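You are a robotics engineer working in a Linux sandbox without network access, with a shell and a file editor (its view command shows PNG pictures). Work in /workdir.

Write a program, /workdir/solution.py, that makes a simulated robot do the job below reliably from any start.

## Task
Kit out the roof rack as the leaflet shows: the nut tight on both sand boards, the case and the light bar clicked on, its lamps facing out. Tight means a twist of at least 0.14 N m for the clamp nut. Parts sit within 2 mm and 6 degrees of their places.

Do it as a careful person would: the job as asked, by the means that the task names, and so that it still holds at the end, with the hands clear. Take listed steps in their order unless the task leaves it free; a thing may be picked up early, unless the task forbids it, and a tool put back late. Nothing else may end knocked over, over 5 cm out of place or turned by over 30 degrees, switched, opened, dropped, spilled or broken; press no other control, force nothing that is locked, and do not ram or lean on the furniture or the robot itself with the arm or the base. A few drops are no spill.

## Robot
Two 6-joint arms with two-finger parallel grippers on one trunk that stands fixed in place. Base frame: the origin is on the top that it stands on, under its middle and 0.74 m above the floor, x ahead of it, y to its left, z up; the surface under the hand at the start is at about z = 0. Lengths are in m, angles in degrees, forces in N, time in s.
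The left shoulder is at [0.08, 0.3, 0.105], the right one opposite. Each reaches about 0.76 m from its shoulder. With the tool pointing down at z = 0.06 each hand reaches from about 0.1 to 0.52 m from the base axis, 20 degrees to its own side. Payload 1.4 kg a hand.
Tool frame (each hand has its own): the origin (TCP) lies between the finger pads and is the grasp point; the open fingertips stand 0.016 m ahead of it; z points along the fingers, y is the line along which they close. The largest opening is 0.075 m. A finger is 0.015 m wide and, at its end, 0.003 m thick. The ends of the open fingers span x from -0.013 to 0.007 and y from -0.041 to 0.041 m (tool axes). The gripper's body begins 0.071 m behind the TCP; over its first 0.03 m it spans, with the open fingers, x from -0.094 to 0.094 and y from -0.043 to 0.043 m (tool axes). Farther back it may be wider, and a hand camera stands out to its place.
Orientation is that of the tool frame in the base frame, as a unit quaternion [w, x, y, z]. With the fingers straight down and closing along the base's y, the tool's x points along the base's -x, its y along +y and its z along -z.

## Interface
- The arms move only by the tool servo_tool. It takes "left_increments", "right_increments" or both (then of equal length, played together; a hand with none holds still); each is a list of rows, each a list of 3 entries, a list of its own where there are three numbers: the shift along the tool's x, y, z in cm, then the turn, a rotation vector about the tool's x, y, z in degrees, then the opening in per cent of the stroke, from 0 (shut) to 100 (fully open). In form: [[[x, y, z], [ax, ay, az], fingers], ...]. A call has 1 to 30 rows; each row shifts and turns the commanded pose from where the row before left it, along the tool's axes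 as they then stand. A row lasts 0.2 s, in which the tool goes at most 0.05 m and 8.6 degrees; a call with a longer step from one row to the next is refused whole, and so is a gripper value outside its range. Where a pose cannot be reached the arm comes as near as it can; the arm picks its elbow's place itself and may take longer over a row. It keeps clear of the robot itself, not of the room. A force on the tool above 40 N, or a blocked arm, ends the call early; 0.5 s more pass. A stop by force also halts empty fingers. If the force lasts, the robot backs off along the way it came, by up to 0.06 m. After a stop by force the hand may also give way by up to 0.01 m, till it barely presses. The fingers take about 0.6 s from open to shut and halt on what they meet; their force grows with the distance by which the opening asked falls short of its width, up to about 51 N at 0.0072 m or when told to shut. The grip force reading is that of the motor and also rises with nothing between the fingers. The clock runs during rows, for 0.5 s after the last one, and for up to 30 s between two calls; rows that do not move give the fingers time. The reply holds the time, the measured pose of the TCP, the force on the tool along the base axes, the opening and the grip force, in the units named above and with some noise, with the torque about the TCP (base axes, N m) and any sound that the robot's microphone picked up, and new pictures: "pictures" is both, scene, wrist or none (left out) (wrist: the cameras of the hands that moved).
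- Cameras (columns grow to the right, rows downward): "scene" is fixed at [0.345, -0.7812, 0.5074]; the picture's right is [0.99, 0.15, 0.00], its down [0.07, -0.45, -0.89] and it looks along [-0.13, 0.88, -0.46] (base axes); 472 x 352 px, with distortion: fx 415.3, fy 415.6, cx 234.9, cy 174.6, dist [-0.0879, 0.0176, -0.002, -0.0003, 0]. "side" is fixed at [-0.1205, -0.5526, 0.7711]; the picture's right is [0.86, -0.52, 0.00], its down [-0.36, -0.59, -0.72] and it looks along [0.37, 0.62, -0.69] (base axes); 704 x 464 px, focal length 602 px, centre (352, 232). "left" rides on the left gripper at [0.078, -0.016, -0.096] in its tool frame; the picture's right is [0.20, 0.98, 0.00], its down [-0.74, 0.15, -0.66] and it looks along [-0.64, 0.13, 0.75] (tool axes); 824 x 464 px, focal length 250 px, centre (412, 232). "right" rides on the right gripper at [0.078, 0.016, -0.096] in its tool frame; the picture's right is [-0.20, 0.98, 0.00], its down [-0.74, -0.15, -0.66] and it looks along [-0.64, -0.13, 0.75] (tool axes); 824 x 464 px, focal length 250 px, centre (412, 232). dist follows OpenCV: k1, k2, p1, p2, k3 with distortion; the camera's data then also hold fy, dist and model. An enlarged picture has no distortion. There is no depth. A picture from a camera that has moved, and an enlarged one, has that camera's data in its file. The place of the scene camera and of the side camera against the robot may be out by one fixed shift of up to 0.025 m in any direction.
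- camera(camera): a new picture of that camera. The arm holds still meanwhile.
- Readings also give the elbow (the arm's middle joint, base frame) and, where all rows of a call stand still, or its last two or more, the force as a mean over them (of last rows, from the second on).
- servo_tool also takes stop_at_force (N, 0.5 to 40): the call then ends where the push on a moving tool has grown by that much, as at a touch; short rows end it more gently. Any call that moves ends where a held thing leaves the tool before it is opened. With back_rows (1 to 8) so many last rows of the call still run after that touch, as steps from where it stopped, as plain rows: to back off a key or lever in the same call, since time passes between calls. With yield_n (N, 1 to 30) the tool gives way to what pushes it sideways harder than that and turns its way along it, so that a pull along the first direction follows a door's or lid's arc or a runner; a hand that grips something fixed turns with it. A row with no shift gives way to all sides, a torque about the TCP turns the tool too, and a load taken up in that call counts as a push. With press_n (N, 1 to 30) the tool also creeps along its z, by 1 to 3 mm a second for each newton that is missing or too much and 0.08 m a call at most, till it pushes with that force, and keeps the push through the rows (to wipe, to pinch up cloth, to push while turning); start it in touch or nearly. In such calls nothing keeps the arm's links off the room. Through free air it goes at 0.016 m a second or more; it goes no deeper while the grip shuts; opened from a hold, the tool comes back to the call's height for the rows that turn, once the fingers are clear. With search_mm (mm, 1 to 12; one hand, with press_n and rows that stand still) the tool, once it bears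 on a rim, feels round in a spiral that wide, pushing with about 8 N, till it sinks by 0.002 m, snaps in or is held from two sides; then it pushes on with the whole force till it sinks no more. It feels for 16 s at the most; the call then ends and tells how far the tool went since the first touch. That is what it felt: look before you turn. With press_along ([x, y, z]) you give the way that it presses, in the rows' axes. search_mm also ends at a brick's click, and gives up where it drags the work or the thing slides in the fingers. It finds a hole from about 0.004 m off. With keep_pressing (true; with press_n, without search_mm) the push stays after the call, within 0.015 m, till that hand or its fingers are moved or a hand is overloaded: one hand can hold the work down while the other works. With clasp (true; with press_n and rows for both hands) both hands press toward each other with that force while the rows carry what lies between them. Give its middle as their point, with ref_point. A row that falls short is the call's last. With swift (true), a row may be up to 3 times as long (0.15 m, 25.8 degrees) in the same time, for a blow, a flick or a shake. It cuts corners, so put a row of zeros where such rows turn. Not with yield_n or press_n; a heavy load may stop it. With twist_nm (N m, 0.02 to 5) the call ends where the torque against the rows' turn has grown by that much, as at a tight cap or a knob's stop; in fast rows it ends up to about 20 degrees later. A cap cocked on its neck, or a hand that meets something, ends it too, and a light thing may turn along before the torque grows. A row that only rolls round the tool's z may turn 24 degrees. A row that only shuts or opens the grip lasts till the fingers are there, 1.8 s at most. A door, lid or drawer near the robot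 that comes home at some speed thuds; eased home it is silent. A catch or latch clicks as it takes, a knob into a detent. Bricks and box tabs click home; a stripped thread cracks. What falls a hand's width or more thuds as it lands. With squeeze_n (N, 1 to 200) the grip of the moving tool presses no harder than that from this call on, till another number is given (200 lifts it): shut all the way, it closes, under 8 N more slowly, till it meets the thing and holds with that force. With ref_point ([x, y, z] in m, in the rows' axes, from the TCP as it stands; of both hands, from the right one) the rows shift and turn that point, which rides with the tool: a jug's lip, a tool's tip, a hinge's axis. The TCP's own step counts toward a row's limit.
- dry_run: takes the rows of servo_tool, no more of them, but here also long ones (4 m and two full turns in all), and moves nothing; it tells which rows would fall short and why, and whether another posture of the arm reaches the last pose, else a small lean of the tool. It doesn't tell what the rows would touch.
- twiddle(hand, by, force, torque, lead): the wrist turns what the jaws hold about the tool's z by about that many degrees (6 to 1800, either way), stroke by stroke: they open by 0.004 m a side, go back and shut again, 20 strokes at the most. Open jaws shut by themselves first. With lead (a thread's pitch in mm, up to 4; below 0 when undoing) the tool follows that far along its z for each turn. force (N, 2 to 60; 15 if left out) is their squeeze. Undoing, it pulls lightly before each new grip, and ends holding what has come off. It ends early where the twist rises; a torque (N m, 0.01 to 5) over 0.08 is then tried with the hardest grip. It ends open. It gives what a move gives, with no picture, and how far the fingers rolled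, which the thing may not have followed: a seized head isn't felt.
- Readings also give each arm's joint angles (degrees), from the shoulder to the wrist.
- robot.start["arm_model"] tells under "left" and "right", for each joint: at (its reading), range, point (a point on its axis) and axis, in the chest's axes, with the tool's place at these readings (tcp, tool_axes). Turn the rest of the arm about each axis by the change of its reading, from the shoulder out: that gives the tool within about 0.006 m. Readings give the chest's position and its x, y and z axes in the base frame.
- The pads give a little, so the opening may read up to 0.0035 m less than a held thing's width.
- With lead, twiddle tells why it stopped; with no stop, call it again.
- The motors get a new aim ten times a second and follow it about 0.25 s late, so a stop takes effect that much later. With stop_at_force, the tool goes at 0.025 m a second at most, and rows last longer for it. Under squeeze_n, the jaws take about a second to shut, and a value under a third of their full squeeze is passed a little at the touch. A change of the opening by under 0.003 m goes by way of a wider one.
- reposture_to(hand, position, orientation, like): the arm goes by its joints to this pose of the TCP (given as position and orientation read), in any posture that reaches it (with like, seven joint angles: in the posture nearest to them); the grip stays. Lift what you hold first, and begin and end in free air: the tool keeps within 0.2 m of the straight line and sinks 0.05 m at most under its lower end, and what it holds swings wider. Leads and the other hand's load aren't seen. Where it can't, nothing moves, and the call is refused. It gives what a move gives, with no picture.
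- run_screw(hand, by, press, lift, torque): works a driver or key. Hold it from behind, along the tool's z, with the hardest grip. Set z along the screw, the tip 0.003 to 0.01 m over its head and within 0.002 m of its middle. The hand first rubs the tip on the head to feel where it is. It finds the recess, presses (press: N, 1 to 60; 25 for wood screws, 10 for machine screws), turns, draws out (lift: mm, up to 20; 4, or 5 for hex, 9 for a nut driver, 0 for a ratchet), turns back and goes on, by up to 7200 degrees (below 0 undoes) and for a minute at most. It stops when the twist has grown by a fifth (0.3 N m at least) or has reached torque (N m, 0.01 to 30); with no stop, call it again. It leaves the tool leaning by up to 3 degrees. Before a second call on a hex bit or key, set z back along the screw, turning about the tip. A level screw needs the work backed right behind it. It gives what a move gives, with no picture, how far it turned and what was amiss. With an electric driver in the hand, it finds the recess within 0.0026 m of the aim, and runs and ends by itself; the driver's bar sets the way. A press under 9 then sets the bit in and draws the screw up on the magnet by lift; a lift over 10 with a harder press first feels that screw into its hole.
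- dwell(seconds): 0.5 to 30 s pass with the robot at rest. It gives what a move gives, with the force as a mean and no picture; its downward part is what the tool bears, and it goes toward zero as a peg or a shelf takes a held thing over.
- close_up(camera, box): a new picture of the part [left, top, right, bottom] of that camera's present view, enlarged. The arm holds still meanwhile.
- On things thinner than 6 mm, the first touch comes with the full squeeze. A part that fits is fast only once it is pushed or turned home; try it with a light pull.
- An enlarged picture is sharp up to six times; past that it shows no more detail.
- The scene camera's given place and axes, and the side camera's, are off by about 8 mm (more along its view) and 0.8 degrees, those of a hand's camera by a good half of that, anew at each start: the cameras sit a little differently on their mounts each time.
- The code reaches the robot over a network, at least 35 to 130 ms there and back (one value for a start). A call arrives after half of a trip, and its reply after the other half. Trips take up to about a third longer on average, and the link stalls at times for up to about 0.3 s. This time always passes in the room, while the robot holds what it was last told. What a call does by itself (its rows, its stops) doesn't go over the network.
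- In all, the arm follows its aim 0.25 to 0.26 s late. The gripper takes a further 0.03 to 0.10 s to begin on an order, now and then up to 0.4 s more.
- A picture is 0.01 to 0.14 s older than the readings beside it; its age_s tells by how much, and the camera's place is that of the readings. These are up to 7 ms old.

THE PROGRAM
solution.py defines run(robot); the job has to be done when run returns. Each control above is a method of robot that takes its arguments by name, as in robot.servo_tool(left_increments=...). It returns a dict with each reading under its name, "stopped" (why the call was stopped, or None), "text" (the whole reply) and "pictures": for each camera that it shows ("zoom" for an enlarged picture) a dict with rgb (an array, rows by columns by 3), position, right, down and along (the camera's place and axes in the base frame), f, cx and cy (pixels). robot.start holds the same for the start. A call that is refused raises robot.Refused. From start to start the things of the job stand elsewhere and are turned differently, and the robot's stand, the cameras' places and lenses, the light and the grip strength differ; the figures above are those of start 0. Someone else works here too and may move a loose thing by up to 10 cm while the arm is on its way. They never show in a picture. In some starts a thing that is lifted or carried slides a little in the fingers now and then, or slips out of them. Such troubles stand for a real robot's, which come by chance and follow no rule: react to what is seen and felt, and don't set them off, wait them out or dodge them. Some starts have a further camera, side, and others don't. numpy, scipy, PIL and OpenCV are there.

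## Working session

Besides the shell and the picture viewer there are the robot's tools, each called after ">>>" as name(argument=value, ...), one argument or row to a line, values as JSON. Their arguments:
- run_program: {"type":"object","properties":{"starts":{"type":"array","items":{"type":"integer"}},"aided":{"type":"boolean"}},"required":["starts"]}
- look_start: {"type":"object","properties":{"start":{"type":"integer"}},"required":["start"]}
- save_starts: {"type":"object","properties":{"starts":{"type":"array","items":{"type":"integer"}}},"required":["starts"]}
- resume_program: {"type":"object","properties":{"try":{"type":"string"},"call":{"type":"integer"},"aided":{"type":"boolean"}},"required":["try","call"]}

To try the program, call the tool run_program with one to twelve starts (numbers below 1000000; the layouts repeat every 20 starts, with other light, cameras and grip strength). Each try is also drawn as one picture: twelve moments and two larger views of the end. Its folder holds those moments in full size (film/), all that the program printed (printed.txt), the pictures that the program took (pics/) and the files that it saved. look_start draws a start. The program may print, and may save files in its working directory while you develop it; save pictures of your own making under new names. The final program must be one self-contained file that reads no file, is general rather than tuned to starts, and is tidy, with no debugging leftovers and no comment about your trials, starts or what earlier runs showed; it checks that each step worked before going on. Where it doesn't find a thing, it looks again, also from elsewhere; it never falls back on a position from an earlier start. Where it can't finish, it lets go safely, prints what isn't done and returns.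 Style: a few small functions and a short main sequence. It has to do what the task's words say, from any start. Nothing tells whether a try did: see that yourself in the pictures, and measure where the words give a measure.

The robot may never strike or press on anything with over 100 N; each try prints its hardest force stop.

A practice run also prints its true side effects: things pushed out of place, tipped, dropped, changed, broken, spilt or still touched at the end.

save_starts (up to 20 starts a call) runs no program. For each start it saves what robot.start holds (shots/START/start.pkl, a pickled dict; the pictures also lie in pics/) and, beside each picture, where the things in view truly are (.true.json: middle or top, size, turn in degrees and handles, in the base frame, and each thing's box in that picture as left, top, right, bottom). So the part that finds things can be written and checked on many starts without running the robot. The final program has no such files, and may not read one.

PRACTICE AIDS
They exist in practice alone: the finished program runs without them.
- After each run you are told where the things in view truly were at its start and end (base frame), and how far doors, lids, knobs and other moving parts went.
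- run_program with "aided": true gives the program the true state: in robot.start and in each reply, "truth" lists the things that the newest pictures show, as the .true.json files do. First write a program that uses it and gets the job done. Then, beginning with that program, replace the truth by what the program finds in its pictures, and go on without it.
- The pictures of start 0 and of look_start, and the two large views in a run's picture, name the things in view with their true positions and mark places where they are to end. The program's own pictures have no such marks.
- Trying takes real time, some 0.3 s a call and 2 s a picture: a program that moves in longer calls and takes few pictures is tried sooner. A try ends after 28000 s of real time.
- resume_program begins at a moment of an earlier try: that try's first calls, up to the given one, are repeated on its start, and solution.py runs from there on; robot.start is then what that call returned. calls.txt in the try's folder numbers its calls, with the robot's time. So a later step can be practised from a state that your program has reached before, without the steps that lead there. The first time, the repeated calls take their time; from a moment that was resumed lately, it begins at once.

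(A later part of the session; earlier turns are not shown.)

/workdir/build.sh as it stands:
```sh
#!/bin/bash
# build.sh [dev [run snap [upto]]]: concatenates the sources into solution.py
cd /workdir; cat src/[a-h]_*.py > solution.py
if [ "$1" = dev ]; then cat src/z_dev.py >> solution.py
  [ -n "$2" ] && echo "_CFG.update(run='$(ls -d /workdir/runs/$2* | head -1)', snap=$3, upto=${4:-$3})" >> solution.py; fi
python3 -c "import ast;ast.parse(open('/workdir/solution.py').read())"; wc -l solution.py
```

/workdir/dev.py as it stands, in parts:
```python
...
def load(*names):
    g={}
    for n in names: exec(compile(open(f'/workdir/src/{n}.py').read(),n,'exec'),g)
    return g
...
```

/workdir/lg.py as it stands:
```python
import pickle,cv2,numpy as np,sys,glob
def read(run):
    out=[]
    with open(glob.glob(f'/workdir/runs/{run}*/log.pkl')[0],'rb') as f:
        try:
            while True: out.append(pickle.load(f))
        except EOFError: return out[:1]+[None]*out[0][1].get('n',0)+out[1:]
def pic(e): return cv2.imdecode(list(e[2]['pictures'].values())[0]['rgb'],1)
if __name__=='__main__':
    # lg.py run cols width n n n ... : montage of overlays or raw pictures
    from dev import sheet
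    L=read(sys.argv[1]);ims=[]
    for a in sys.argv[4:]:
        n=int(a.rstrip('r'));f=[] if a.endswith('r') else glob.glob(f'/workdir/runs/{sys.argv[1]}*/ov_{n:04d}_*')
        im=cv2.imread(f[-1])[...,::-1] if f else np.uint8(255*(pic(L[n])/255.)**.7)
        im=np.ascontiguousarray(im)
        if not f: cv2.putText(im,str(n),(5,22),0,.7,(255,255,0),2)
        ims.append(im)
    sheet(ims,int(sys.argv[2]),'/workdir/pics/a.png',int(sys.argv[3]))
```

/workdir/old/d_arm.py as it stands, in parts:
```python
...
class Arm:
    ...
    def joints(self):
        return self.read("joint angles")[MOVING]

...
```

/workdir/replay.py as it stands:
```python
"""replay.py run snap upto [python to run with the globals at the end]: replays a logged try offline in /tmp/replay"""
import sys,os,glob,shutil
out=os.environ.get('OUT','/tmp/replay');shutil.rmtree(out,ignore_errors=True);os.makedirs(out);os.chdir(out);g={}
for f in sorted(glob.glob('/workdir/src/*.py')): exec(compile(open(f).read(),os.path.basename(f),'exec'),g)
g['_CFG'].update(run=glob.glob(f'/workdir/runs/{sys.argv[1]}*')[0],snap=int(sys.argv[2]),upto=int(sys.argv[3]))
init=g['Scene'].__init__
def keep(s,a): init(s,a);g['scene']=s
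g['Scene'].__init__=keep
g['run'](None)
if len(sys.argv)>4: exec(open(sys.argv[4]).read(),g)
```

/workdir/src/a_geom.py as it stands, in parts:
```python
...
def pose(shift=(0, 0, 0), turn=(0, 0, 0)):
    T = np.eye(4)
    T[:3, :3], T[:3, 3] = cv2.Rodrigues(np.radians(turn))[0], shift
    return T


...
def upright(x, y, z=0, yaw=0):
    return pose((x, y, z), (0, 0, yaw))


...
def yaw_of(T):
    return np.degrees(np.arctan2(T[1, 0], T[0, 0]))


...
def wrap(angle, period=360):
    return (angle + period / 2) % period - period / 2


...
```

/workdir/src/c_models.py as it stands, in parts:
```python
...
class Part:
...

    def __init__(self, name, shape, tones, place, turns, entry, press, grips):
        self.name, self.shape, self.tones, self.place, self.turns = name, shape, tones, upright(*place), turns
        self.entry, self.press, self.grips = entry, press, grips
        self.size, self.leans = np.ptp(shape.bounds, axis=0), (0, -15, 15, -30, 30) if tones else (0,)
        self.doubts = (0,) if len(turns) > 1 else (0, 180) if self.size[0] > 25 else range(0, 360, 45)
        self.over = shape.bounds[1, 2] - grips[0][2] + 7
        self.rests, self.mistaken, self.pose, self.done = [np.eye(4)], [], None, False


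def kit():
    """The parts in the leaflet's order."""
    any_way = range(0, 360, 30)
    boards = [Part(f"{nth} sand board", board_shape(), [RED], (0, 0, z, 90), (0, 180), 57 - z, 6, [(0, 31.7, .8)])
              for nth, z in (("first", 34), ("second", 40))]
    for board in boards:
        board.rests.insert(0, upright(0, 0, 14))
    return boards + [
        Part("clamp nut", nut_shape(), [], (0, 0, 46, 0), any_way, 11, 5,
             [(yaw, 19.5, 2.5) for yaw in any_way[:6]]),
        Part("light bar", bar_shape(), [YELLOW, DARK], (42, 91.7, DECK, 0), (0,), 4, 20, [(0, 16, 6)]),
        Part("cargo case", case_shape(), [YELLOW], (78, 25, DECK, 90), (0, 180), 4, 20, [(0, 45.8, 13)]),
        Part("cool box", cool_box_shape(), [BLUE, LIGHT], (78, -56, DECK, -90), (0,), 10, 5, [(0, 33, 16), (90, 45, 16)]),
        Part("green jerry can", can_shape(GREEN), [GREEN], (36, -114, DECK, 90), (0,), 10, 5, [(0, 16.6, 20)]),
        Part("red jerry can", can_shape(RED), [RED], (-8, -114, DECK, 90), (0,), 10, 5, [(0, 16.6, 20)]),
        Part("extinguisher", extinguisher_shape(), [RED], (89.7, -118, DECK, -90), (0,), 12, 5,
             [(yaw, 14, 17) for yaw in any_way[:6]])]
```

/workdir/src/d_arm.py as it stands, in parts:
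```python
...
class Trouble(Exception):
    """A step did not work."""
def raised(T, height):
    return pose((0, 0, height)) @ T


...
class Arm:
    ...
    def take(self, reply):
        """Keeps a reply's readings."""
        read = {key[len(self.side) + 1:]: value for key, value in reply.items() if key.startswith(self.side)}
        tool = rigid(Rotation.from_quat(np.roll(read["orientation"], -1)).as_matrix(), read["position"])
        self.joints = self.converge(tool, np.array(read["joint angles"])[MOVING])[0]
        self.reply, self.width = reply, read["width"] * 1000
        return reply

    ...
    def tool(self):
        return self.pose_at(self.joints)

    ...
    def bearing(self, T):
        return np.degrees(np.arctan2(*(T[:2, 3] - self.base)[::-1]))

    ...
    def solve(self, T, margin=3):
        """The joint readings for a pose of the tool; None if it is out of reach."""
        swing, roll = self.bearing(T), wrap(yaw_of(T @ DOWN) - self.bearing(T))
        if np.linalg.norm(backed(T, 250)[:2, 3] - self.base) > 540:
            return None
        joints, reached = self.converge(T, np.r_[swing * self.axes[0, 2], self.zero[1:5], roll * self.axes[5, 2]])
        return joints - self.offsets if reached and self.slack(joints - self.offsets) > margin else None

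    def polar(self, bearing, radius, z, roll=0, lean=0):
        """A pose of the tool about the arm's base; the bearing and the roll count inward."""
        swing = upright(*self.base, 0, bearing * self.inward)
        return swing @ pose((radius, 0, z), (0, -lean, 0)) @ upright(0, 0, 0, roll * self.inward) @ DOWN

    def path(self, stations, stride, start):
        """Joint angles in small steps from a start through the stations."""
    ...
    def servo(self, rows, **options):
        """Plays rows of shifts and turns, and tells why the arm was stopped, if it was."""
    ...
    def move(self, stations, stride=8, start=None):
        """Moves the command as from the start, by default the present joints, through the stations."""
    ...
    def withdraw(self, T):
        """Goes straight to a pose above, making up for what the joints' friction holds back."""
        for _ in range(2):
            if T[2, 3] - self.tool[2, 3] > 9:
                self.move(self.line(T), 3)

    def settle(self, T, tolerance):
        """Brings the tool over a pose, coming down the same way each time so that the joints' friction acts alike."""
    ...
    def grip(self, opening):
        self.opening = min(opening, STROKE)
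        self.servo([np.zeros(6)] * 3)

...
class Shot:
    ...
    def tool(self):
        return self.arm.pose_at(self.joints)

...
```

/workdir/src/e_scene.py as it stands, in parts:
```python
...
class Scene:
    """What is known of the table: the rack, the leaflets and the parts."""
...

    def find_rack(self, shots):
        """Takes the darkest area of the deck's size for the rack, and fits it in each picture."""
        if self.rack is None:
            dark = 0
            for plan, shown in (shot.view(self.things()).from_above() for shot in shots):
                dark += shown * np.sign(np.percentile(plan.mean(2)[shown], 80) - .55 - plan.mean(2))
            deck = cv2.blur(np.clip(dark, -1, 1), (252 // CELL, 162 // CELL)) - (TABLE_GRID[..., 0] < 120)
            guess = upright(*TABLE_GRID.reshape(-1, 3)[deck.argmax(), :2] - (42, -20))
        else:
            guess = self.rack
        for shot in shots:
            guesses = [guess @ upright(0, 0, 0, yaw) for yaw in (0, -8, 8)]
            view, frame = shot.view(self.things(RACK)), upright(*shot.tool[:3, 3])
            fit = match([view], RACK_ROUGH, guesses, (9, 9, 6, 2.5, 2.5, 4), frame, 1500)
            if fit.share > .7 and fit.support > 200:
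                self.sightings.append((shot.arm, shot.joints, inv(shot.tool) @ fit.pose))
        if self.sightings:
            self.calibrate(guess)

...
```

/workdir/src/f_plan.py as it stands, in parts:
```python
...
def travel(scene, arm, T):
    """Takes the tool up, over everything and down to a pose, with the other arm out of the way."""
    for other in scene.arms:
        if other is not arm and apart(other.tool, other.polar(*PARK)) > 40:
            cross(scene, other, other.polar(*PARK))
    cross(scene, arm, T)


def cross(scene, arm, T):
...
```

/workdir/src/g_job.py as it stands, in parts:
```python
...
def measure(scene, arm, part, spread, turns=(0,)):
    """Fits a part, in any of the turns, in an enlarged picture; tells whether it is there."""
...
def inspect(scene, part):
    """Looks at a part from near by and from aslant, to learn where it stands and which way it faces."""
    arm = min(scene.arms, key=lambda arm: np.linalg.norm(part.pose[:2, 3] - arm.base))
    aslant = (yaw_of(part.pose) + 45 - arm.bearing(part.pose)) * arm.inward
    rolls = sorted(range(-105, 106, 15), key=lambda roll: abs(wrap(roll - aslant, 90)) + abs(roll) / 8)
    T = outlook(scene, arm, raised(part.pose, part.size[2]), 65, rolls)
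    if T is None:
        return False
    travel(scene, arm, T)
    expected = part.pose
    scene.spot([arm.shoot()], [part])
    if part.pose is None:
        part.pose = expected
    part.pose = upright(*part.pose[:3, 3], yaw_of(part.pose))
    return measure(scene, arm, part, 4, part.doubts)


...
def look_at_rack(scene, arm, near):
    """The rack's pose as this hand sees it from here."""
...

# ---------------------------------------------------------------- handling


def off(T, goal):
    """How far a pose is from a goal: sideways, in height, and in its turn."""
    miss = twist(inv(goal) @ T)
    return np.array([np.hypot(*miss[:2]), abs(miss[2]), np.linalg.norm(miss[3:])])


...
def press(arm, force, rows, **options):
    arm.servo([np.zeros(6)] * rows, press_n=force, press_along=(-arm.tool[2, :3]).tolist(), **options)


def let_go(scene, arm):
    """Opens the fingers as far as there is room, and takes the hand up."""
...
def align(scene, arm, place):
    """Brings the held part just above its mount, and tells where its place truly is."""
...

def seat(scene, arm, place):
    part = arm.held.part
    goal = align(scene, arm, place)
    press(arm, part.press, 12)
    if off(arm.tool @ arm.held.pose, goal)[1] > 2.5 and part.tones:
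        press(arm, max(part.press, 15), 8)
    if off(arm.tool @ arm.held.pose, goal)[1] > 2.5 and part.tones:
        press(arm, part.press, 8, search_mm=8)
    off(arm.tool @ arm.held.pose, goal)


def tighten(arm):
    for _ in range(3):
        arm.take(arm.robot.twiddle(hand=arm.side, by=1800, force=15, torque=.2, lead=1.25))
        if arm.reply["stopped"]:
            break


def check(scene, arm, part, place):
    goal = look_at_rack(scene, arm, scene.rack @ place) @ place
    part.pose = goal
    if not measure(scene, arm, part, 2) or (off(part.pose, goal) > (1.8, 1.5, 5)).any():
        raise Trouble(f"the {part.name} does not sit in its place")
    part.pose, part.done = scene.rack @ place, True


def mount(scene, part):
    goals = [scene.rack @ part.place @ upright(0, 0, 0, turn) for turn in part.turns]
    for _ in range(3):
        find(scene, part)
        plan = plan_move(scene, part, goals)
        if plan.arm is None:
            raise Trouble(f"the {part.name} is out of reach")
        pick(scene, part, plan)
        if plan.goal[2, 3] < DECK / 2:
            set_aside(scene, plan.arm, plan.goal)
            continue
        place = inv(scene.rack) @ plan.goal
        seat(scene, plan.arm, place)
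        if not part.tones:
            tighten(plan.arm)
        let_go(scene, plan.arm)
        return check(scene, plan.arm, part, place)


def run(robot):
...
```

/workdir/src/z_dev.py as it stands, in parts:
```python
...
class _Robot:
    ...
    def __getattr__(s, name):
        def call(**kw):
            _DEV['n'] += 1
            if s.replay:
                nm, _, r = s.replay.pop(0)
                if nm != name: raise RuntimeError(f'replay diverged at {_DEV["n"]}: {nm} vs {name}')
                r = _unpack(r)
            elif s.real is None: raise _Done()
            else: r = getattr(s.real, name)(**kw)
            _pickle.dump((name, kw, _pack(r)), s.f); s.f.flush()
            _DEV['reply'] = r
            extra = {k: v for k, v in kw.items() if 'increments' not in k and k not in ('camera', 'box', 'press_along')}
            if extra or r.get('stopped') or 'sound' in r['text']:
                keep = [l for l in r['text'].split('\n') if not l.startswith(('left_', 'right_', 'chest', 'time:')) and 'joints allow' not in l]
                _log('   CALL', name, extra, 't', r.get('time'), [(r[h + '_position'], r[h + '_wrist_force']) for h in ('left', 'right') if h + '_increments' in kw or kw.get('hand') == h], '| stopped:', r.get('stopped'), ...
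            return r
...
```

>>> resume_program(
  try="012_start40",
  call=177,
  aided=true,
)

```text
start 40: the program ran to its end; ended at 450 s after 8 calls; force stops 0; side effects: rk nut is still touched; picture: runs/013_start40/film.png
truly, at the start (base frame, m): sand board middle [0.297, 0.311, 0.017], turned -18.0 degrees; sand board middle [0.279, 0.256, 0.017], turned -18.0 degrees; model jerry can middle [0.447, -0.009, 0.024], turned 104.0 degrees; model jerry can middle [0.393, -0.25, 0.024], turned -67.0 degrees; model extinguisher middle [0.501, -0.27, 0.022], turned -62.0 degrees; model cool box middle [0.327, -0.2, 0.016], turned -1.0 degrees; clamp nut middle [0.122, 0.054, 0.006], turned 157.0 degrees; model cargo case middle [0.245, -0.274, 0.015], turned -170.0 degrees; light bar middle [0.457, 0.157, 0.011], turned -169.0 degrees; board rest middle [0.288, 0.283, 0.007], turned -18.0 degrees; spur gear middle [0.351, 0.422, 0.02], turned -90.0 degrees; output gear middle [0.275, 0.422, 0.027], turned -90.0 degrees; gear block middle [0.313, 0.46, 0.006], turned -90.0 degrees; input gear middle [0.351, 0.498, 0.032], turned -90.0 degrees; idler gear middle [0.275, 0.498, 0.027], turned -90.0 degrees; thumb nut middle [0.423, 0.53, 0.006], turned -90.0 degrees
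truly, at the end (base frame, m): sand board middle [0.288, 0.036, 0.043], turned -90.0 degrees; sand board middle [0.288, 0.036, 0.037], turned -90.0 degrees; model jerry can middle [0.447, -0.009, 0.024], turned 104.0 degrees; model jerry can middle [0.393, -0.25, 0.024], turned -67.0 degrees; model extinguisher middle [0.501, -0.27, 0.022], turned -62.0 degrees; model cool box middle [0.327, -0.2, 0.016], turned -1.0 degrees; clamp nut middle [0.288, 0.035, 0.058], turned -5.0 degrees; model cargo case middle [0.245, -0.274, 0.015], turned -170.0 degrees; light bar middle [0.457, 0.157, 0.011], turned -169.0 degrees; board rest middle [0.288, 0.283, 0.007], turned -18.0 degrees; roof rack leaflet middle [0.611, 0.1, 0.133], turned -93.0 degrees; orange t-shirt middle [0.2, -0.753, 0.026]; output gear middle [0.275, 0.422, 0.027], turned -90.0 degrees; spur gear middle [0.351, 0.422, 0.02], turned -90.0 degrees; gear block middle [0.313, 0.46, 0.006], turned -90.0 degrees
open 375.4 [0.2858, 0.0323, 0.0755] [50.8, 27.2, 0.0, 82.0, 70.3, 91.1, -2.9] [-1.6, 0.0, 1.4] [-0.01, -0.03, -0.07] 0.0413 ["left joints allow a turn about the tool's z of: [120.0, -120.0]"]
  nut [([0.288, 0.035, 0.058], 93.0)]
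tw 404.0 [0.2858, 0.0295, 0.0696] [57.2, 14.7, 0.0, 100.7, 65.7, 91.3, -117.4] [2.0, -1.7, 0.6] [-0.11, 0.06, 0.03] 0.0189 ['fingers rolled: 103.0', 'strokes: 5', 'stopped: the arm has no room for the strokes']
  nut [([0.288, 0.035, 0.058], -5.0)]
tw 426.5 [0.2862, 0.0294, 0.0678] [57.7, 15.0, 0.0, 100.9, 65.4, 92.5, -117.3] [2.4, -2.2, 1.3] [-0.12, 0.1, 0.01] 0.0191 ['fingers rolled: 3.0', 'strokes: 3', 'stopped: the arm has no room for the strokes']
  nut [([0.288, 0.035, 0.058], -5.0)]
tw 450.2 [0.2875, 0.0296, 0.0682] [58.0, 15.3, 0.0, 100.8, 65.5, 93.6, -117.4] [2.8, -3.2, 1.2] [-0.13, 0.1, -0.02] 0.0195 ['fingers rolled: 3.0', 'strokes: 3', 'stopped: the arm has no room for the strokes']
  nut [([0.288, 0.035, 0.058], -5.0)]
```

View /workdir/runs/013_start40/film.png

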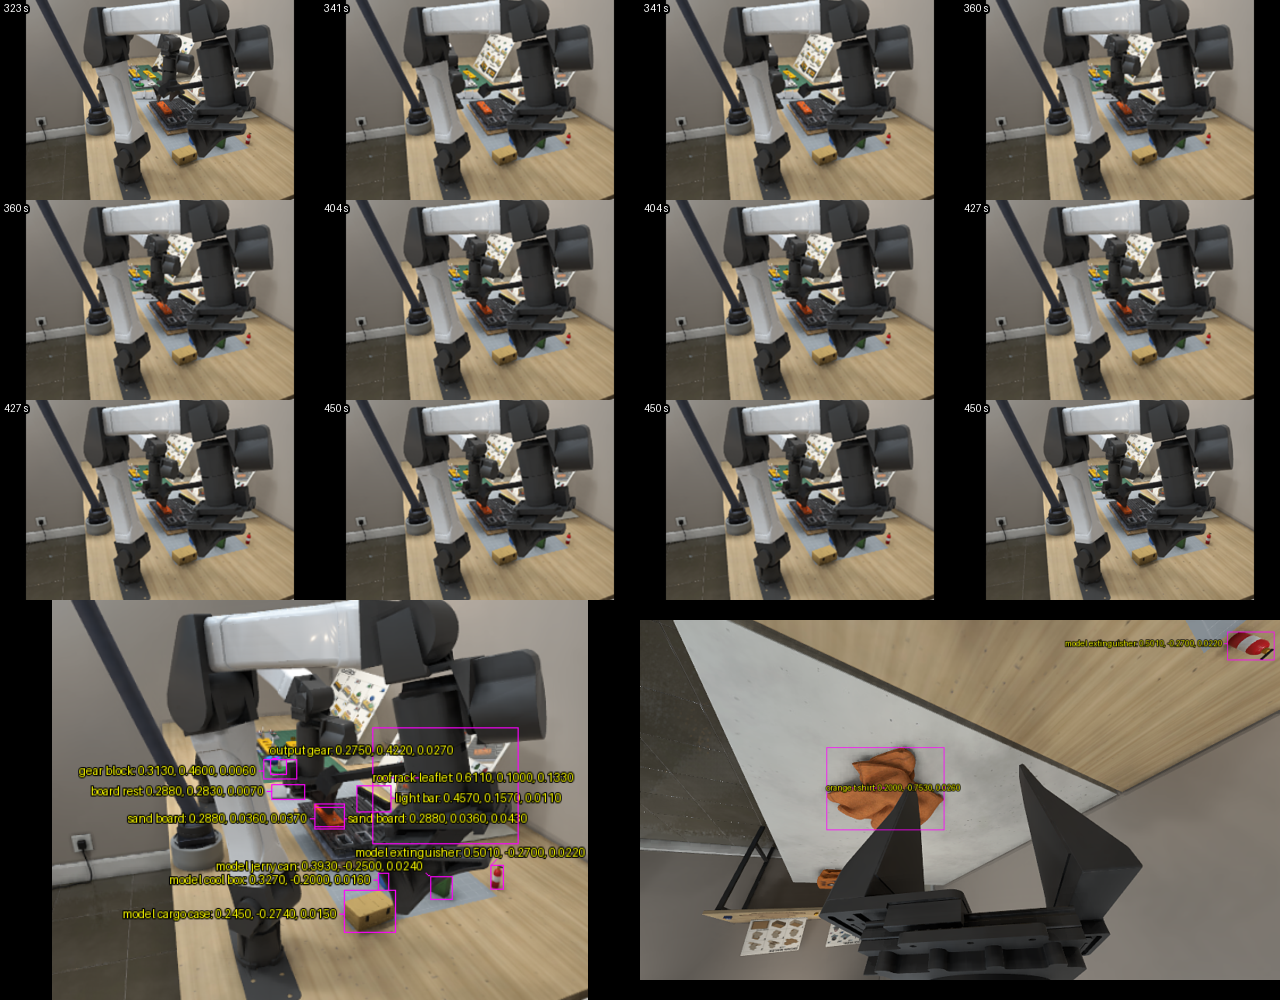

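```bash
cd /workdir && cat > solution.py <<'E'
import numpy as np
def show(tag,r):
    print(tag,r['time'],r['left_position'],r['left_joint angles'][-1],r['left_wrist_force'],r['left_torque'][2],r['left_width'],[l for l in r['text'].split('\n') if not l.startswith(('right','chest','left_','time','left j'))],[(t['centre'][2],t.get('yaw')) for t in R.camera(camera='left').get('truth',[]) if t['name']=='clamp nut'])
    return r
def home(q):
    r=R.servo_tool(left_increments=[[[0,0,0],[0,0,0],55]]*3);d=r['left_joint angles'][-1]-q
    n=1+int(abs(d)/8);R.servo_tool(left_increments=[[[0,0,0],[0,0,d/n],55]]*n)
def run(robot):
    global R;R=robot
    home(0)
    show('60',robot.twiddle(hand='left',by=60))
    home(0)
    show('360',robot.twiddle(hand='left',by=360))
    home(60)
    show('360 lead',robot.twiddle(hand='left',by=360,lead=1))
    home(60)
    show('360 force',robot.twiddle(hand='left',by=360,force=6))
E
```

```text
(no output)
```

>>> resume_program(
  try="012_start40",
  call=177,
  aided=true,
)

```text
start 40: the program ran to its end; ended at 614 s after 16 calls; force stops 0; side effects: rk nut is still touched; picture: runs/014_start40/film.png
truly, at the start (base frame, m): sand board middle [0.297, 0.311, 0.017], turned -18.0 degrees; sand board middle [0.279, 0.256, 0.017], turned -18.0 degrees; model jerry can middle [0.447, -0.009, 0.024], turned 104.0 degrees; model jerry can middle [0.393, -0.25, 0.024], turned -67.0 degrees; model extinguisher middle [0.501, -0.27, 0.022], turned -62.0 degrees; model cool box middle [0.327, -0.2, 0.016], turned -1.0 degrees; clamp nut middle [0.122, 0.054, 0.006], turned 157.0 degrees; model cargo case middle [0.245, -0.274, 0.015], turned -170.0 degrees; light bar middle [0.457, 0.157, 0.011],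 turned -169.0 degrees; board rest middle [0.288, 0.283, 0.007], turned -18.0 degrees; spur gear middle [0.351, 0.422, 0.02], turned -90.0 degrees; output gear middle [0.275, 0.422, 0.027], turned -90.0 degrees; gear block middle [0.313, 0.46, 0.006], turned -90.0 degrees; input gear middle [0.351, 0.498, 0.032], turned -90.0 degrees; idler gear middle [0.275, 0.498, 0.027], turned -90.0 degrees; thumb nut middle [0.423, 0.53, 0.006], turned -90.0 degrees
truly, at the end (base frame, m): sand board middle [0.288, 0.036, 0.043], turned -91.0 degrees; sand board middle [0.288, 0.036, 0.037], turned -91.0 degrees; model jerry can middle [0.447, -0.009, 0.024], turned 104.0 degrees; model jerry can middle [0.393, -0.25, 0.024], turned -67.0 degrees; model extinguisher middle [0.501, -0.27, 0.022], turned -62.0 degrees; model cool box middle [0.327, -0.2, 0.016], turned -1.0 degrees; clamp nut middle [0.288, 0.035, 0.057], turned -124.0 degrees; model cargo case middle [0.245, -0.274, 0.015], turned -170.0 degrees; light bar middle [0.457, 0.157, 0.011], turned -169.0 degrees; board rest middle [0.288, 0.283, 0.007], turned -18.0 degrees; orange t-shirt middle [0.2, -0.753, 0.026]; roof rack leaflet middle [0.611, 0.1, 0.133], turned -93.0 degrees; output gear middle [0.275, 0.422, 0.027], turned -90.0 degrees; spur gear middle [0.351, 0.422, 0.02], turned -90.0 degrees; gear block middle [0.313, 0.46, 0.006], turned -90.0 degrees
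60 466.0 [0.2881, 0.0301, 0.0685] -83.3 [0.7, -1.3, 1.0] 0.03 0.0751 ['fingers rolled: 9.0', 'strokes: 3'] [(0.058, 83.0)]
360 499.5 [0.29, 0.0296, 0.0677] -117.4 [1.4, 0.2, 0.3] 0.02 0.0195 ['fingers rolled: 93.0', 'strokes: 5', 'stopped: the arm has no room for the strokes'] [(0.058, -5.0)]
360 lead 572.4 [0.2885, 0.0277, 0.0651] -36.8 [1.1, 0.6, 0.3] 0.07 0.0751 ['fingers rolled: 124.0', 'strokes: 3'] [(0.057, -126.0)]
360 force 614.2 [0.2577, 0.0333, 0.062] 45.3 [-0.2, 0.4, 0.0] 0.02 0.0001 ['fingers rolled: 7.0', 'strokes: 1', 'stopped: the grip shut on nothing'] []
```

```bash
cd /workdir && cat src/[a-f]_*.py src/g_job.py > solution.py && cat >> solution.py <<'E'

import pickle
np.set_printoptions(precision=1, suppress=True, linewidth=220)
def log(*a):
    print(*a,file=open('log.txt','a'))
def run(robot):
    import sys;sys.path.insert(0,'/workdir')
    from lg import read
    L=read('012');st=dict(L[0][2]);st['pictures']={k:{**p,'rgb':cv2.imdecode(p['rgb'],1)} for k,p in st['pictures'].items()}
    now=robot.start
    class R:
        start=st;servo_tool=robot.servo_tool;camera=robot.camera;close_up=robot.close_up
    arm=Arm(R,'left');state=pickle.load(open('/workdir/runs/012_start40/snap_147.pkl','rb'))
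    arm.offsets=state['arms'][1]['offsets'];arm.take(now)
    scene=Scene([arm]);vars(scene).update(state['scene']);nut=scene.parts[2]
    nut.pose=scene.rack@upright(0,0,51.5)
    def truth(): return [(t['centre'][2],t.get('yaw')) for t in robot.camera(camera='left').get('truth',[]) if t['name']=='clamp nut']
    def tq():
        r=arm.reply;F=np.array(r['left_wrist_force']);M=np.array(r['left_torque']);T=arm.tool
        return 'F',F,'Mz %.2f roll %.2f'%(M@T[:3,2],(M+np.cross(.044*T[:3,0],F))@T[:3,2]),'q7 %.1f'%arm.joints[5],'w %.1f'%arm.width
    def at(roll,z):
        return arm.polar(arm.bearing(nut.pose)*arm.inward,np.linalg.norm(nut.pose[:2,3]-arm.base),z,roll*arm.inward)
    arm.grip(42)
    for k in range(14):
        z=nut.pose[2,3]+2.5+TIP
        r0=wrap(yaw_of(arm.tool@DOWN)-arm.bearing(arm.tool))
        arm.move([arm.solve(at(r,z+6),0) for r in np.linspace(r0,95,12)[1:]],20)
        a=(arm.tool-at(95,z+6))[:3,3]
        ok=measure(scene,arm,nut,2);z=nut.pose[2,3]+2.5+TIP
        arm.settle(at(95,z),1.2)
        b=(arm.tool-at(95,z))[:3,3]
        arm.grip(0);t0=tq()
        s=arm.servo([np.array([0,0,0,0,0,12.])]*16,press_n=3,twist_nm=.35)
        log(k,'back',a,ok,nut.pose[:3,3],'set',b,'shut',*t0,'\n    end',(arm.tool-at(95,z))[:3,3],*tq(),s,arm.reply['time'],truth(),[l for l in arm.reply['text'].split('\n') if 'sound' in l])
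        arm.grip(42)
E
```

```text
(no output)
```

>>> resume_program(
  try="012_start40",
  call=177,
  aided=true,
)

```text
start 40: the program ran to its end; ended at 653 s after 136 calls; force stops 0; side effects: none; picture: runs/015_start40/film.png
truly, at the start (base frame, m): sand board middle [0.297, 0.311, 0.017], turned -18.0 degrees; sand board middle [0.279, 0.256, 0.017], turned -18.0 degrees; model jerry can middle [0.447, -0.009, 0.024], turned 104.0 degrees; model jerry can middle [0.393, -0.25, 0.024], turned -67.0 degrees; model extinguisher middle [0.501, -0.27, 0.022], turned -62.0 degrees; model cool box middle [0.327, -0.2, 0.016], turned -1.0 degrees; clamp nut middle [0.122, 0.054, 0.006], turned 157.0 degrees; model cargo case middle [0.245, -0.274, 0.015], turned -170.0 degrees; light bar middle [0.457, 0.157, 0.011], turned -169.0 degrees; board rest middle [0.288, 0.283, 0.007], turned -18.0 degrees; spur gear middle [0.351, 0.422, 0.02], turned -90.0 degrees; output gear middle [0.275, 0.422, 0.027], turned -90.0 degrees; gear block middle [0.313, 0.46, 0.006], turned -90.0 degrees; input gear middle [0.351, 0.498, 0.032], turned -90.0 degrees; idler gear middle [0.275, 0.498, 0.027], turned -90.0 degrees; thumb nut middle [0.423, 0.53, 0.006], turned -90.0 degrees
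truly, at the end (base frame, m): sand board middle [0.289, 0.035, 0.043], turned -90.0 degrees; sand board middle [0.288, 0.035, 0.037], turned -90.0 degrees; model jerry can middle [0.447, -0.009, 0.024], turned 104.0 degrees; model jerry can middle [0.393, -0.25, 0.024], turned -67.0 degrees; model extinguisher middle [0.501, -0.27, 0.022], turned -62.0 degrees; model cool box middle [0.327, -0.2, 0.016], turned -1.0 degrees; clamp nut middle [0.288, 0.035, 0.052], turned -92.0 degrees; model cargo case middle [0.245, -0.274, 0.015], turned -170.0 degrees; light bar middle [0.457, 0.157, 0.011], turned -169.0 degrees; board rest middle [0.288, 0.283, 0.007], turned -18.0 degrees; roof rack leaflet middle [0.611, 0.1, 0.133], turned -93.0 degrees; orange t-shirt middle [0.2, -0.753, 0.026]; output gear middle [0.275, 0.422, 0.027], turned -90.0 degrees; spur gear middle [0.351, 0.422, 0.02], turned -90.0 degrees; gear block middle [0.313, 0.46, 0.006], turned -90.0 degrees
```

```bash
cd /workdir && cat runs/015_start40/log.txt
```

```text
0 back [ -5.3  -2.  -11.5] True [284.4  38.3  52.5] set [ 0.4 -0.6  1.6] shut F [-1.   0.   2.7] Mz -0.01 roll 0.02 q7 90.1 w 18.7 
    end [ 0.1 -3.6  1.5] F [ 0.3 -2.4  7.5] Mz -0.16 roll -0.06 q7 -87.3 w 18.7 None 392.4 [(0.057, -98.0)] []
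1 back [ 0.5 -0.6 -8.4] True [283.4  37.3  52.2] set [ 0.7 -0.2  1.8] shut F [-1.4 -0.6  1.9] Mz -0.04 roll -0.02 q7 89.8 w 18.6 
    end [ 2.4 -1.6  1. ] F [-2.1  0.2  6.4] Mz -0.08 roll -0.14 q7 -87.4 w 18.5 None 412.8 [(0.057, 69.0)] []
2 back [ -2.4  -0.8 -12.4] True [284.5  37.9  51.8] set [0.8 0.7 1.6] shut F [-2.6  0.8  1.4] Mz -0.10 roll 0.01 q7 90.2 w 18.4 
    end [-0.9 -3.8  1.9] F [ 3.4 -6.2  9.1] Mz -0.10 roll 0.21 q7 -87.2 w 18.4 None 431.6 [(0.056, -123.0)] []
3 back [ 0.7  0.1 -6.4] True [284.   37.9  51. ] set [0.2 0.6 2.7] shut F [-1.1  0.2  0.1] Mz 0.01 roll 0.05 q7 90.2 w 18.4 
    end [ 1.  -2.9  0.3] F [ 1.1 -3.7  8.5] Mz -0.09 roll 0.07 q7 -87.4 w 18.4 None 449.9 [(0.056, 47.0)] []
4 back [ 2.8  0.9 -7.9] True [283.9  37.7  50.9] set [0.  0.4 0.3] shut F [-1.4  0.1  0.5] Mz -0.04 roll 0.01 q7 90.3 w 18.9 
    end [ 0.7 -3.1 -0.2] F [ 4.3 -6.2  8.4] Mz -0.11 roll 0.23 q7 -87.1 w 18.9 None 468.4 [(0.055, -145.0)] []
5 back [-31.4  -3.3  -9. ] True [285.4  37.9  50.4] set [-0.5  0.5  0.6] shut F [-0.2 -1.   1.7] Mz -0.03 roll -0.05 q7 89.5 w 18.7 
    end [-0.2 -2.6 -0.6] F [ 1.7 -4.9  7.7] Mz -0.07 roll 0.15 q7 -87.9 w 18.7 None 490.8 [(0.055, 59.0)] []
6 back [  0.2   1.  -10.2] True [283.8  37.8  49.7] set [-0.2 -0.5  0.7] shut F [-0.8  0.1  0.9] Mz -0.09 roll -0.06 q7 90.1 w 18.4 
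    end [ 1.3 -2.6  0. ] F [ 2.8 -5.9  8.2] Mz -0.12 roll 0.16 q7 -87.4 w 18.4 None 511.5 [(0.054, -132.0)] []
7 back [-31.9  -3.5  -8.9] True [285.5  38.1  49.6] set [-0.3 -0.3  0.9] shut F [-1.5  0.1  2.4] Mz -0.02 roll 0.03 q7 90.1 w 18.4 
    end [-1.3 -3.7  0.6] F [ 1.3 -3.6  7.7] Mz -0.09 roll 0.08 q7 -87.1 w 18.4 None 532.0 [(0.054, 66.0)] []
8 back [-1.9  1.8 -9.4] True [284.3  37.9  48.6] set [-0.6  0.2 -0.3] shut F [ 0.3 -1.9  1.6] Mz -0.04 roll -0.11 q7 90.0 w 18.2 
    end [ 0.3 -3.2 -0.7] F [ 2.2 -4.6  8.2] Mz -0.13 roll 0.09 q7 -87.7 w 18.2 None 552.2 [(0.053, -126.0)] []
9 back [-8.   2.5 -8.1] True [284.6  38.2  47.9] set [0.  1.  1.2] shut F [-0.8 -0.2  2.6] Mz 0.00 roll 0.02 q7 90.1 w 18.6 
    end [-0.6 -3.9  1. ] F [-0.1 -1.4  5.8] Mz -0.10 roll -0.05 q7 -87.3 w 18.6 None 572.3 [(0.053, 44.0)] []
10 back [-1.7  0.3 -7.9] True [284.4  38.1  47.5] set [-0.7  0.  -0. ] shut F [-1.9 -0.2  0.9] Mz -0.05 roll 0.00 q7 89.9 w 18.8 
    end [ 0.9 -3.  -1.3] F [ 1.2 -4.2  8. ] Mz -0.10 roll 0.08 q7 -87.0 w 18.6 None 595.8 [(0.052, -148.0)] []
11 back [-32.6  -5.4  -8.3] True [285.8  38.4  47.2] set [-0.   1.1  0.6] shut F [0.  0.5 2.6] Mz 0.01 roll 0.03 q7 89.9 w 18.3 
    end [-2.4 -4.8  0.8] F [-0.8  0.5 -1.2] Mz 0.07 roll 0.03 q7 -76.9 w 18.3 stopped in row 16 (left hand): the torque grew by the amount asked; the commanded pose is now the measured one 617.2 [(0.052, 63.0)] []
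12 back [-2.1 -2.2 -2.2] True [284.   38.2  46.6] set [-0.5 -0.1 -1.7] shut F [-2.1  0.7  0.9] Mz -0.16 roll -0.07 q7 90.1 w 18.4 
    end [ 1.2 -2.2  0.1] F [-1.7  4.6 -1.5] Mz 0.20 roll 0.08 q7 -48.0 w 18.4 stopped in row 15 (left hand): the torque grew by the amount asked; the commanded pose is now the measured one 638.5 [(0.052, -93.0)] []
13 back [-1.8 -1.9 -4.2] True [284.   38.   46.3] set [1.  0.2 0.2] shut F [-1.4  0.   1.7] Mz -0.08 roll -0.04 q7 90.0 w 18.7 
    end [ 0.5 -0.8 -0. ] F [ 3.2 -2.3  1.2] Mz 0.31 roll 0.14 q7 86.0 w 18.9 stopped in row 2 (left hand): the torque grew by the amount asked; the commanded pose is now the measured one 651.1 [(0.052, -92.0)] []
```

```bash
cd /workdir && tail -4 runs/015_start40/calls.txt && python3 - <<'E'
s=open('/workdir/solution.py').read()
s=s[:s.index("    arm.grip(42)\n    for k in range(14):")].replace("upright(0,0,51.5)","upright(0,0,46)")+'''    z=46+2.5+TIP
    def regrip(roll):
        arm.grip(50);r0=wrap(yaw_of(arm.tool@DOWN)-arm.bearing(arm.tool))
        arm.withdraw(raised(arm.tool,22))
        arm.move([arm.solve(at(r,z+22),0) for r in np.linspace(r0,roll,8)[1:]],20)
        measure(scene,arm,nut,2)
        arm.settle(at(roll,nut.pose[2,3]+2.5+TIP),1.2);arm.grip(0);log('regrip',*tq(),truth())
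    def turn(step,n):
        for k in range(n):
            s=arm.servo([np.array([0,0,0,0,0,step])]+[np.zeros(6)]*3)
            log('  ',step*(k+1),*tq(),s,arm.reply['left_grasp_force'],truth(),[l for l in arm.reply['text'].split('\\n') if not l.startswith(('left','right','chest','time'))])
    regrip(-30);turn(-3.,9)
    regrip(90);turn(8.,16)
    arm.grip(50);arm.withdraw(raised(arm.tool,30))
'''
open('/workdir/solution.py','w').write(s)
E
```

```text
310 650.1 s servo_tool
311 651.1 s servo_tool
312 651.2 s camera
313 652.6 s servo_tool
```

>>> resume_program(
  try="015_start40",
  call=313,
  aided=true,
)

```text
start 40: the program ran to its end; ended at 720 s after 69 calls; force stops 0; side effects: none; picture: runs/016_start40/film.png
truly, at the start (base frame, m): sand board middle [0.297, 0.311, 0.017], turned -18.0 degrees; sand board middle [0.279, 0.256, 0.017], turned -18.0 degrees; model jerry can middle [0.447, -0.009, 0.024], turned 104.0 degrees; model jerry can middle [0.393, -0.25, 0.024], turned -67.0 degrees; model extinguisher middle [0.501, -0.27, 0.022], turned -62.0 degrees; model cool box middle [0.327, -0.2, 0.016], turned -1.0 degrees; clamp nut middle [0.122, 0.054, 0.006], turned 157.0 degrees; model cargo case middle [0.245, -0.274, 0.015], turned -170.0 degrees; light bar middle [0.457, 0.157, 0.011], turned -169.0 degrees; board rest middle [0.288, 0.283, 0.007], turned -18.0 degrees; spur gear middle [0.351, 0.422, 0.02], turned -90.0 degrees; output gear middle [0.275, 0.422, 0.027], turned -90.0 degrees; gear block middle [0.313, 0.46, 0.006], turned -90.0 degrees; input gear middle [0.351, 0.498, 0.032], turned -90.0 degrees; idler gear middle [0.275, 0.498, 0.027], turned -90.0 degrees; thumb nut middle [0.423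, 0.53, 0.006], turned -90.0 degrees
truly, at the end (base frame, m): sand board middle [0.288, 0.035, 0.043], turned -90.0 degrees; sand board middle [0.288, 0.035, 0.037], turned -90.0 degrees; model jerry can middle [0.447, -0.009, 0.024], turned 104.0 degrees; model jerry can middle [0.393, -0.25, 0.024], turned -67.0 degrees; model extinguisher middle [0.501, -0.27, 0.022], turned -62.0 degrees; model cool box middle [0.327, -0.2, 0.016], turned -1.0 degrees; clamp nut middle [0.288, 0.035, 0.052], turned -70.0 degrees; model cargo case middle [0.245, -0.274, 0.015], turned -170.0 degrees; light bar middle [0.457, 0.157, 0.011], turned -169.0 degrees; board rest middle [0.288, 0.283, 0.007], turned -18.0 degrees; roof rack leaflet middle [0.611, 0.1, 0.133], turned -93.0 degrees; orange t-shirt middle [0.2, -0.753, 0.026]; output gear middle [0.275, 0.422, 0.027], turned -90.0 degrees; spur gear middle [0.351, 0.422, 0.02], turned -90.0 degrees; gear block middle [0.313, 0.46, 0.006], turned -90.0 degrees
```

```bash
cd /workdir && cat runs/016_start40/log.txt
```

```text
regrip F [-0.5  0.6  1.6] Mz 0.03 roll 0.01 q7 -24.9 w 18.7 [(0.052, -92.0)]
   -3.0 F [-1.5  3.2  0. ] Mz 0.35 roll 0.31 q7 -24.4 w 18.7 None 50.6 [(0.052, -92.0)] []
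   -6.0 F [-0.8  1.9  1. ] Mz 0.23 roll 0.22 q7 -21.7 w 18.7 None 51.1 [(0.051, -91.0)] []
   -9.0 F [-0.4  0.   0.9] Mz 0.26 roll 0.24 q7 -19.0 w 18.7 None 51.1 [(0.051, -88.0)] []
   -12.0 F [-0.8  2.9  1. ] Mz 0.28 roll 0.29 q7 -16.3 w 18.7 None 51.4 [(0.052, -85.0)] []
   -15.0 F [-1.4  3.1  0.1] Mz 0.26 roll 0.26 q7 -13.5 w 18.7 None 51.1 [(0.052, -82.0)] []
   -18.0 F [-2.6  2.3  0.2] Mz 0.26 roll 0.20 q7 -10.9 w 18.7 None 50.8 [(0.052, -79.0)] []
   -21.0 F [-0.8  0.7  1.1] Mz 0.29 roll 0.28 q7 -8.4 w 18.7 None 50.7 [(0.052, -76.0)] []
   -24.0 F [-1.4  2.   0.5] Mz 0.30 roll 0.29 q7 -5.7 w 18.7 None 50.9 [(0.052, -73.0)] []
   -27.0 F [-1.6  3.2  0.4] Mz 0.27 roll 0.29 q7 -2.9 w 18.7 None 50.9 [(0.052, -70.0)] []
regrip F [-1.3  0.4  2.1] Mz 0.01 roll 0.06 q7 85.0 w 18.3 [(0.052, -70.0)]
   8.0 F [-3.9  1.3 -0.1] Mz -0.39 roll -0.25 q7 79.7 w 18.3 None 50.9 [(0.052, -70.0)] []
   16.0 F [-2.5  1.2  0.2] Mz -0.39 roll -0.29 q7 72.4 w 18.6 None 50.8 [(0.052, -70.0)] []
   24.0 F [-3.   1.8  0.9] Mz -0.49 roll -0.37 q7 65.2 w 18.9 None 50.9 [(0.052, -70.0)] []
   32.0 F [-2.2  2.6  0.8] Mz -0.34 roll -0.21 q7 57.0 w 18.6 None 50.6 [(0.052, -70.0)] []
   40.0 F [-3.2  2.2 -0.1] Mz -0.46 roll -0.35 q7 49.9 w 18.5 None 51.1 [(0.052, -70.0)] []
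   48.0 F [-2.8  0.6  1.7] Mz -0.48 roll -0.46 q7 42.8 w 18.5 None 50.7 [(0.052, -70.0)] []
   56.0 F [-3.2  1.8 -0.1] Mz -0.43 roll -0.39 q7 35.2 w 18.5 None 51.3 [(0.052, -70.0)] []
   64.0 F [-2.4  1.6  1.1] Mz -0.52 roll -0.49 q7 28.8 w 18.6 None 51.4 [(0.052, -70.0)] []
   72.0 F [-2.1  1.  -0.3] Mz -0.46 roll -0.47 q7 21.8 w 19.0 None 50.5 [(0.052, -70.0)] []
   80.0 F [-1.5  0.   1.6] Mz -0.28 roll -0.32 q7 13.3 w 18.6 None 50.9 [(0.052, -70.0)] []
   88.0 F [-4.7  2.3  1.5] Mz -0.49 roll -0.56 q7 7.2 w 18.5 None 51.0 [(0.052, -70.0)] []
   96.0 F [-2.1  0.6  2.5] Mz -0.45 roll -0.51 q7 -0.2 w 18.5 None 50.4 [(0.052, -70.0)] []
   104.0 F [ 0.5 -1.3  3.5] Mz -0.46 roll -0.48 q7 -7.3 w 18.9 None 51.0 [(0.052, -70.0)] []
   112.0 F [ 1.3 -5.1  5.7] Mz -0.56 roll -0.60 q7 -13.9 w 19.0 None 50.9 [(0.052, -70.0)] []
   120.0 F [ 1.  -3.4  5.1] Mz -0.38 roll -0.38 q7 -21.8 w 18.7 None 51.6 [(0.052, -70.0)] []
   128.0 F [ 0.9 -4.2  4.3] Mz -0.30 roll -0.28 q7 -29.5 w 18.4 None 51.0 [(0.052, -70.0)] []
```

```bash
cd /workdir
python3 - <<'E'
s=open('src/g_job.py').read()
old=s[s.index("def seat(scene"):s.index("def check(scene")]
new='''def seat(scene, arm, place):
    part = arm.held.part
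    goal = align(scene, arm, place) @ upright(0, 0, part.thread)
    press(arm, part.press, 12)
    if off(arm.tool @ arm.held.pose, goal)[1] > 2.5:
        press(arm, max(part.press, 15), 8)
    if off(arm.tool @ arm.held.pose, goal)[1] > 2.5:
        press(arm, part.press, 8, search_mm=8)
    off(arm.tool @ arm.held.pose, goal)


def tighten(scene, nut):
    """Runs the nut down in strokes of the wrist, until it resists twice running at the foot of the stud."""
    arm, firm = scene.nearest_arm(nut.pose), 0
    hand = upright(0, 0, nut.grips[0][2] + TIP, arm.bearing(nut.pose) + STROKE_ROLL - yaw_of(nut.pose)) @ DOWN
    arm.opening = 55
    travel(scene, arm, raised(nut.pose @ hand, 22))
    foot = (look_at_rack(scene, arm, nut.pose) @ nut.place)[2, 3]
    for _ in range(24):
        if not measure(scene, arm, nut, 2):
            raise Trouble("the clamp nut is not on its stud")
        nut.pose = upright(*nut.pose[:3, 3], yaw_of(nut.pose))
        arm.settle(nut.pose @ hand, 1.5)
        arm.grip(0)
        stopped = arm.servo([np.r_[0, 0, 0, 0, 0, 2 * STROKE_ROLL / 15]] * 15, press_n=3, twist_nm=.35)
        resists = stopped or arm.reply[arm.side + "_torque"][2] > .22
        firm = firm + 1 if resists and nut.pose[2, 3] < foot + 1.5 else 0
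        arm.grip(55)
        arm.withdraw(raised(arm.tool, 26))
        if firm == 2:
            return
        arm.move([arm.solve(raised(nut.pose @ hand, 26))])
    raise Trouble("the clamp nut does not get tight")


'''
s=s.replace(old,new)
s=s.replace("""        if not part.tones:
            tighten(plan.arm)
        let_go(scene, plan.arm)
""","""        let_go(scene, plan.arm)
        if part.thread:
            tighten(scene, part)
""")
s=s.replace("return check(scene, plan.arm, part, place)","return check(scene, scene.nearest_arm(part.pose) if part.thread else plan.arm, part, place)")
s=s.replace("arm = min(scene.arms, key=lambda arm: np.linalg.norm(part.pose[:2, 3] - arm.base))","arm = scene.nearest_arm(part.pose)")
s=s.replace("# ---------------------------------------------------------------- handling\n","# ---------------------------------------------------------------- handling\n\nSTROKE_ROLL = 108\n")
open('src/g_job.py','w').write(s)
s=open('src/e_scene.py').read()
s=s.replace('''    def find_rack(self''','''    def nearest_arm(self, T):
        return min(self.arms, key=lambda arm: np.linalg.norm(T[:2, 3] - arm.base))

    def find_rack(self''')
open('src/e_scene.py','w').write(s)
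s=open('src/c_models.py').read()
s=s.replace("turns, entry, press, grips):","turns, entry, press, grips, thread=0):").replace("self.entry, self.press, self.grips = entry, press, grips","self.entry, self.press, self.grips, self.thread = entry, press, grips, thread")
s=s.replace("[(yaw, 19.5, 2.5) for yaw in any_way[:6]]),","[(yaw, 19.5, 2.5) for yaw in any_way[:6]], 5.5),")
open('src/c_models.py','w').write(s)
s=open('src/z_dev.py').read()
s=s.replace("r[h + '_wrist_force']) for","r[h + '_wrist_force'], r[h + '_torque'][2], r[h + '_joint angles'][-1]) for")
open('src/z_dev.py','w').write(s)
E
cat > /tmp/x.py <<'E'
nut=scene.parts[2];nut.pose=scene.rack@upright(0,0,51.5,33)
for arm in scene.arms:
  hand = upright(0, 0, nut.grips[0][2] + TIP, arm.bearing(nut.pose) + STROKE_ROLL - yaw_of(nut.pose)) @ DOWN
  print([arm.solve(raised(nut.pose@hand,h)@pose(turn=(0,0,a)),0) for h,a in((26,0),(0,108),(0,216))])
E
python3 replay.py 012 147 147 /tmp/x.py; ./build.sh dev 012 147
```

```text
[array([  62.8,   27.5,   76.7,   73.5,   90.3, -104.8]), array([56.8, 42.2, 59.2, 76.3, 90.3, -2.9]), array([50.7, 27.9, 82. , 67.8, 90.3, 99. ])]
[array([ 42.9,  14.8,  94.2,  70. ,  91.5, 103.2]), array([50.1, 27.7, 82.4, 68.8, 91.5,  2.3]), array([ 57.2,  15.7,  99.1,  64.2,  91.5, -98.5])]
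1304 solution.py
```

>>> resume_program(
  try="012_start40",
  call=147,
  aided=true,
)

```text
start 40: the program ran to its end; ended at 335 s after 5 calls; force stops 0; side effects: none; picture: runs/017_start40/film.png
truly, at the start (base frame, m): sand board middle [0.297, 0.311, 0.017], turned -18.0 degrees; sand board middle [0.279, 0.256, 0.017], turned -18.0 degrees; model jerry can middle [0.447, -0.009, 0.024], turned 104.0 degrees; model jerry can middle [0.393, -0.25, 0.024], turned -67.0 degrees; model extinguisher middle [0.501, -0.27, 0.022], turned -62.0 degrees; model cool box middle [0.327, -0.2, 0.016], turned -1.0 degrees; clamp nut middle [0.122, 0.054, 0.006], turned 157.0 degrees; model cargo case middle [0.245, -0.274, 0.015], turned -170.0 degrees; light bar middle [0.457, 0.157, 0.011], turned -169.0 degrees; board rest middle [0.288, 0.283, 0.007], turned -18.0 degrees; spur gear middle [0.351, 0.422, 0.02], turned -90.0 degrees; output gear middle [0.275, 0.422, 0.027], turned -90.0 degrees; gear block middle [0.313, 0.46, 0.006], turned -90.0 degrees; input gear middle [0.351, 0.498, 0.032], turned -90.0 degrees; idler gear middle [0.275, 0.498, 0.027], turned -90.0 degrees; thumb nut middle [0.423, 0.53, 0.006], turned -90.0 degrees
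truly, at the end (base frame, m): sand board middle [0.287, 0.035, 0.043], turned -90.0 degrees; sand board middle [0.288, 0.035, 0.037], turned -90.0 degrees; model jerry can middle [0.447, -0.009, 0.024], turned 104.0 degrees; model jerry can middle [0.393, -0.25, 0.024], turned -67.0 degrees; model extinguisher middle [0.501, -0.27, 0.022], turned -62.0 degrees; model cool box middle [0.327, -0.2, 0.016], turned -1.0 degrees; clamp nut middle [0.122, 0.054, 0.006], turned 157.0 degrees; model cargo case middle [0.245, -0.274, 0.015], turned -170.0 degrees; light bar middle [0.457, 0.157, 0.011], turned -169.0 degrees; board rest middle [0.288, 0.283, 0.007], turned -18.0 degrees; orange t-shirt middle [0.2, -0.753, 0.026]; output gear middle [0.275, 0.422, 0.027], turned -90.0 degrees; spur gear middle [0.351, 0.422, 0.02], turned -90.0 degrees; gear block middle [0.313, 0.46, 0.006], turned -90.0 degrees
the clamp nut is no longer there
```

```bash
cd /workdir && cat > show.sh <<'E'
#!/bin/bash
# show.sh run [pattern]: compact log
grep -v -e ' move ' runs/$1*/log.txt | sed -e 's/  */ /g' -e 's/| stopped: None |//' -e 's/CALL servo_tool//' -e 's/array//g' -e 's/; the commanded pose is now the measured one//g' | cut -c1-${W:-260}
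E
chmod +x show.sh; ./show.sh 017
```

```text
[147|1s] #### MOUNT clamp nut
[150|9s] measure share 0.82 n 85 [119.6 53.7 1.3 0.1 0.1 2.1] True
[150|9s] = inspect True
[150|11s] PLAN clamp nut [119.6 53.7 1.3 0.1 0.1 2.1] 20.5 ('left', ([ 0. , 0. , 18.2, -0. , -0. , -90. ]), ([285.5, 36.6, 46. , 0. , 0. , -60.8]))
[152|18s] measure share 0.35 n 35 [116.9 57.5 1.2 -0.1 -0.1 1.7] False
[152|18s] ! pick the clamp nut is no longer there
[152|18s] END
```

```bash
cd /workdir && python3 lg.py 017 2 700 150 152
```

```text
(no output)
```

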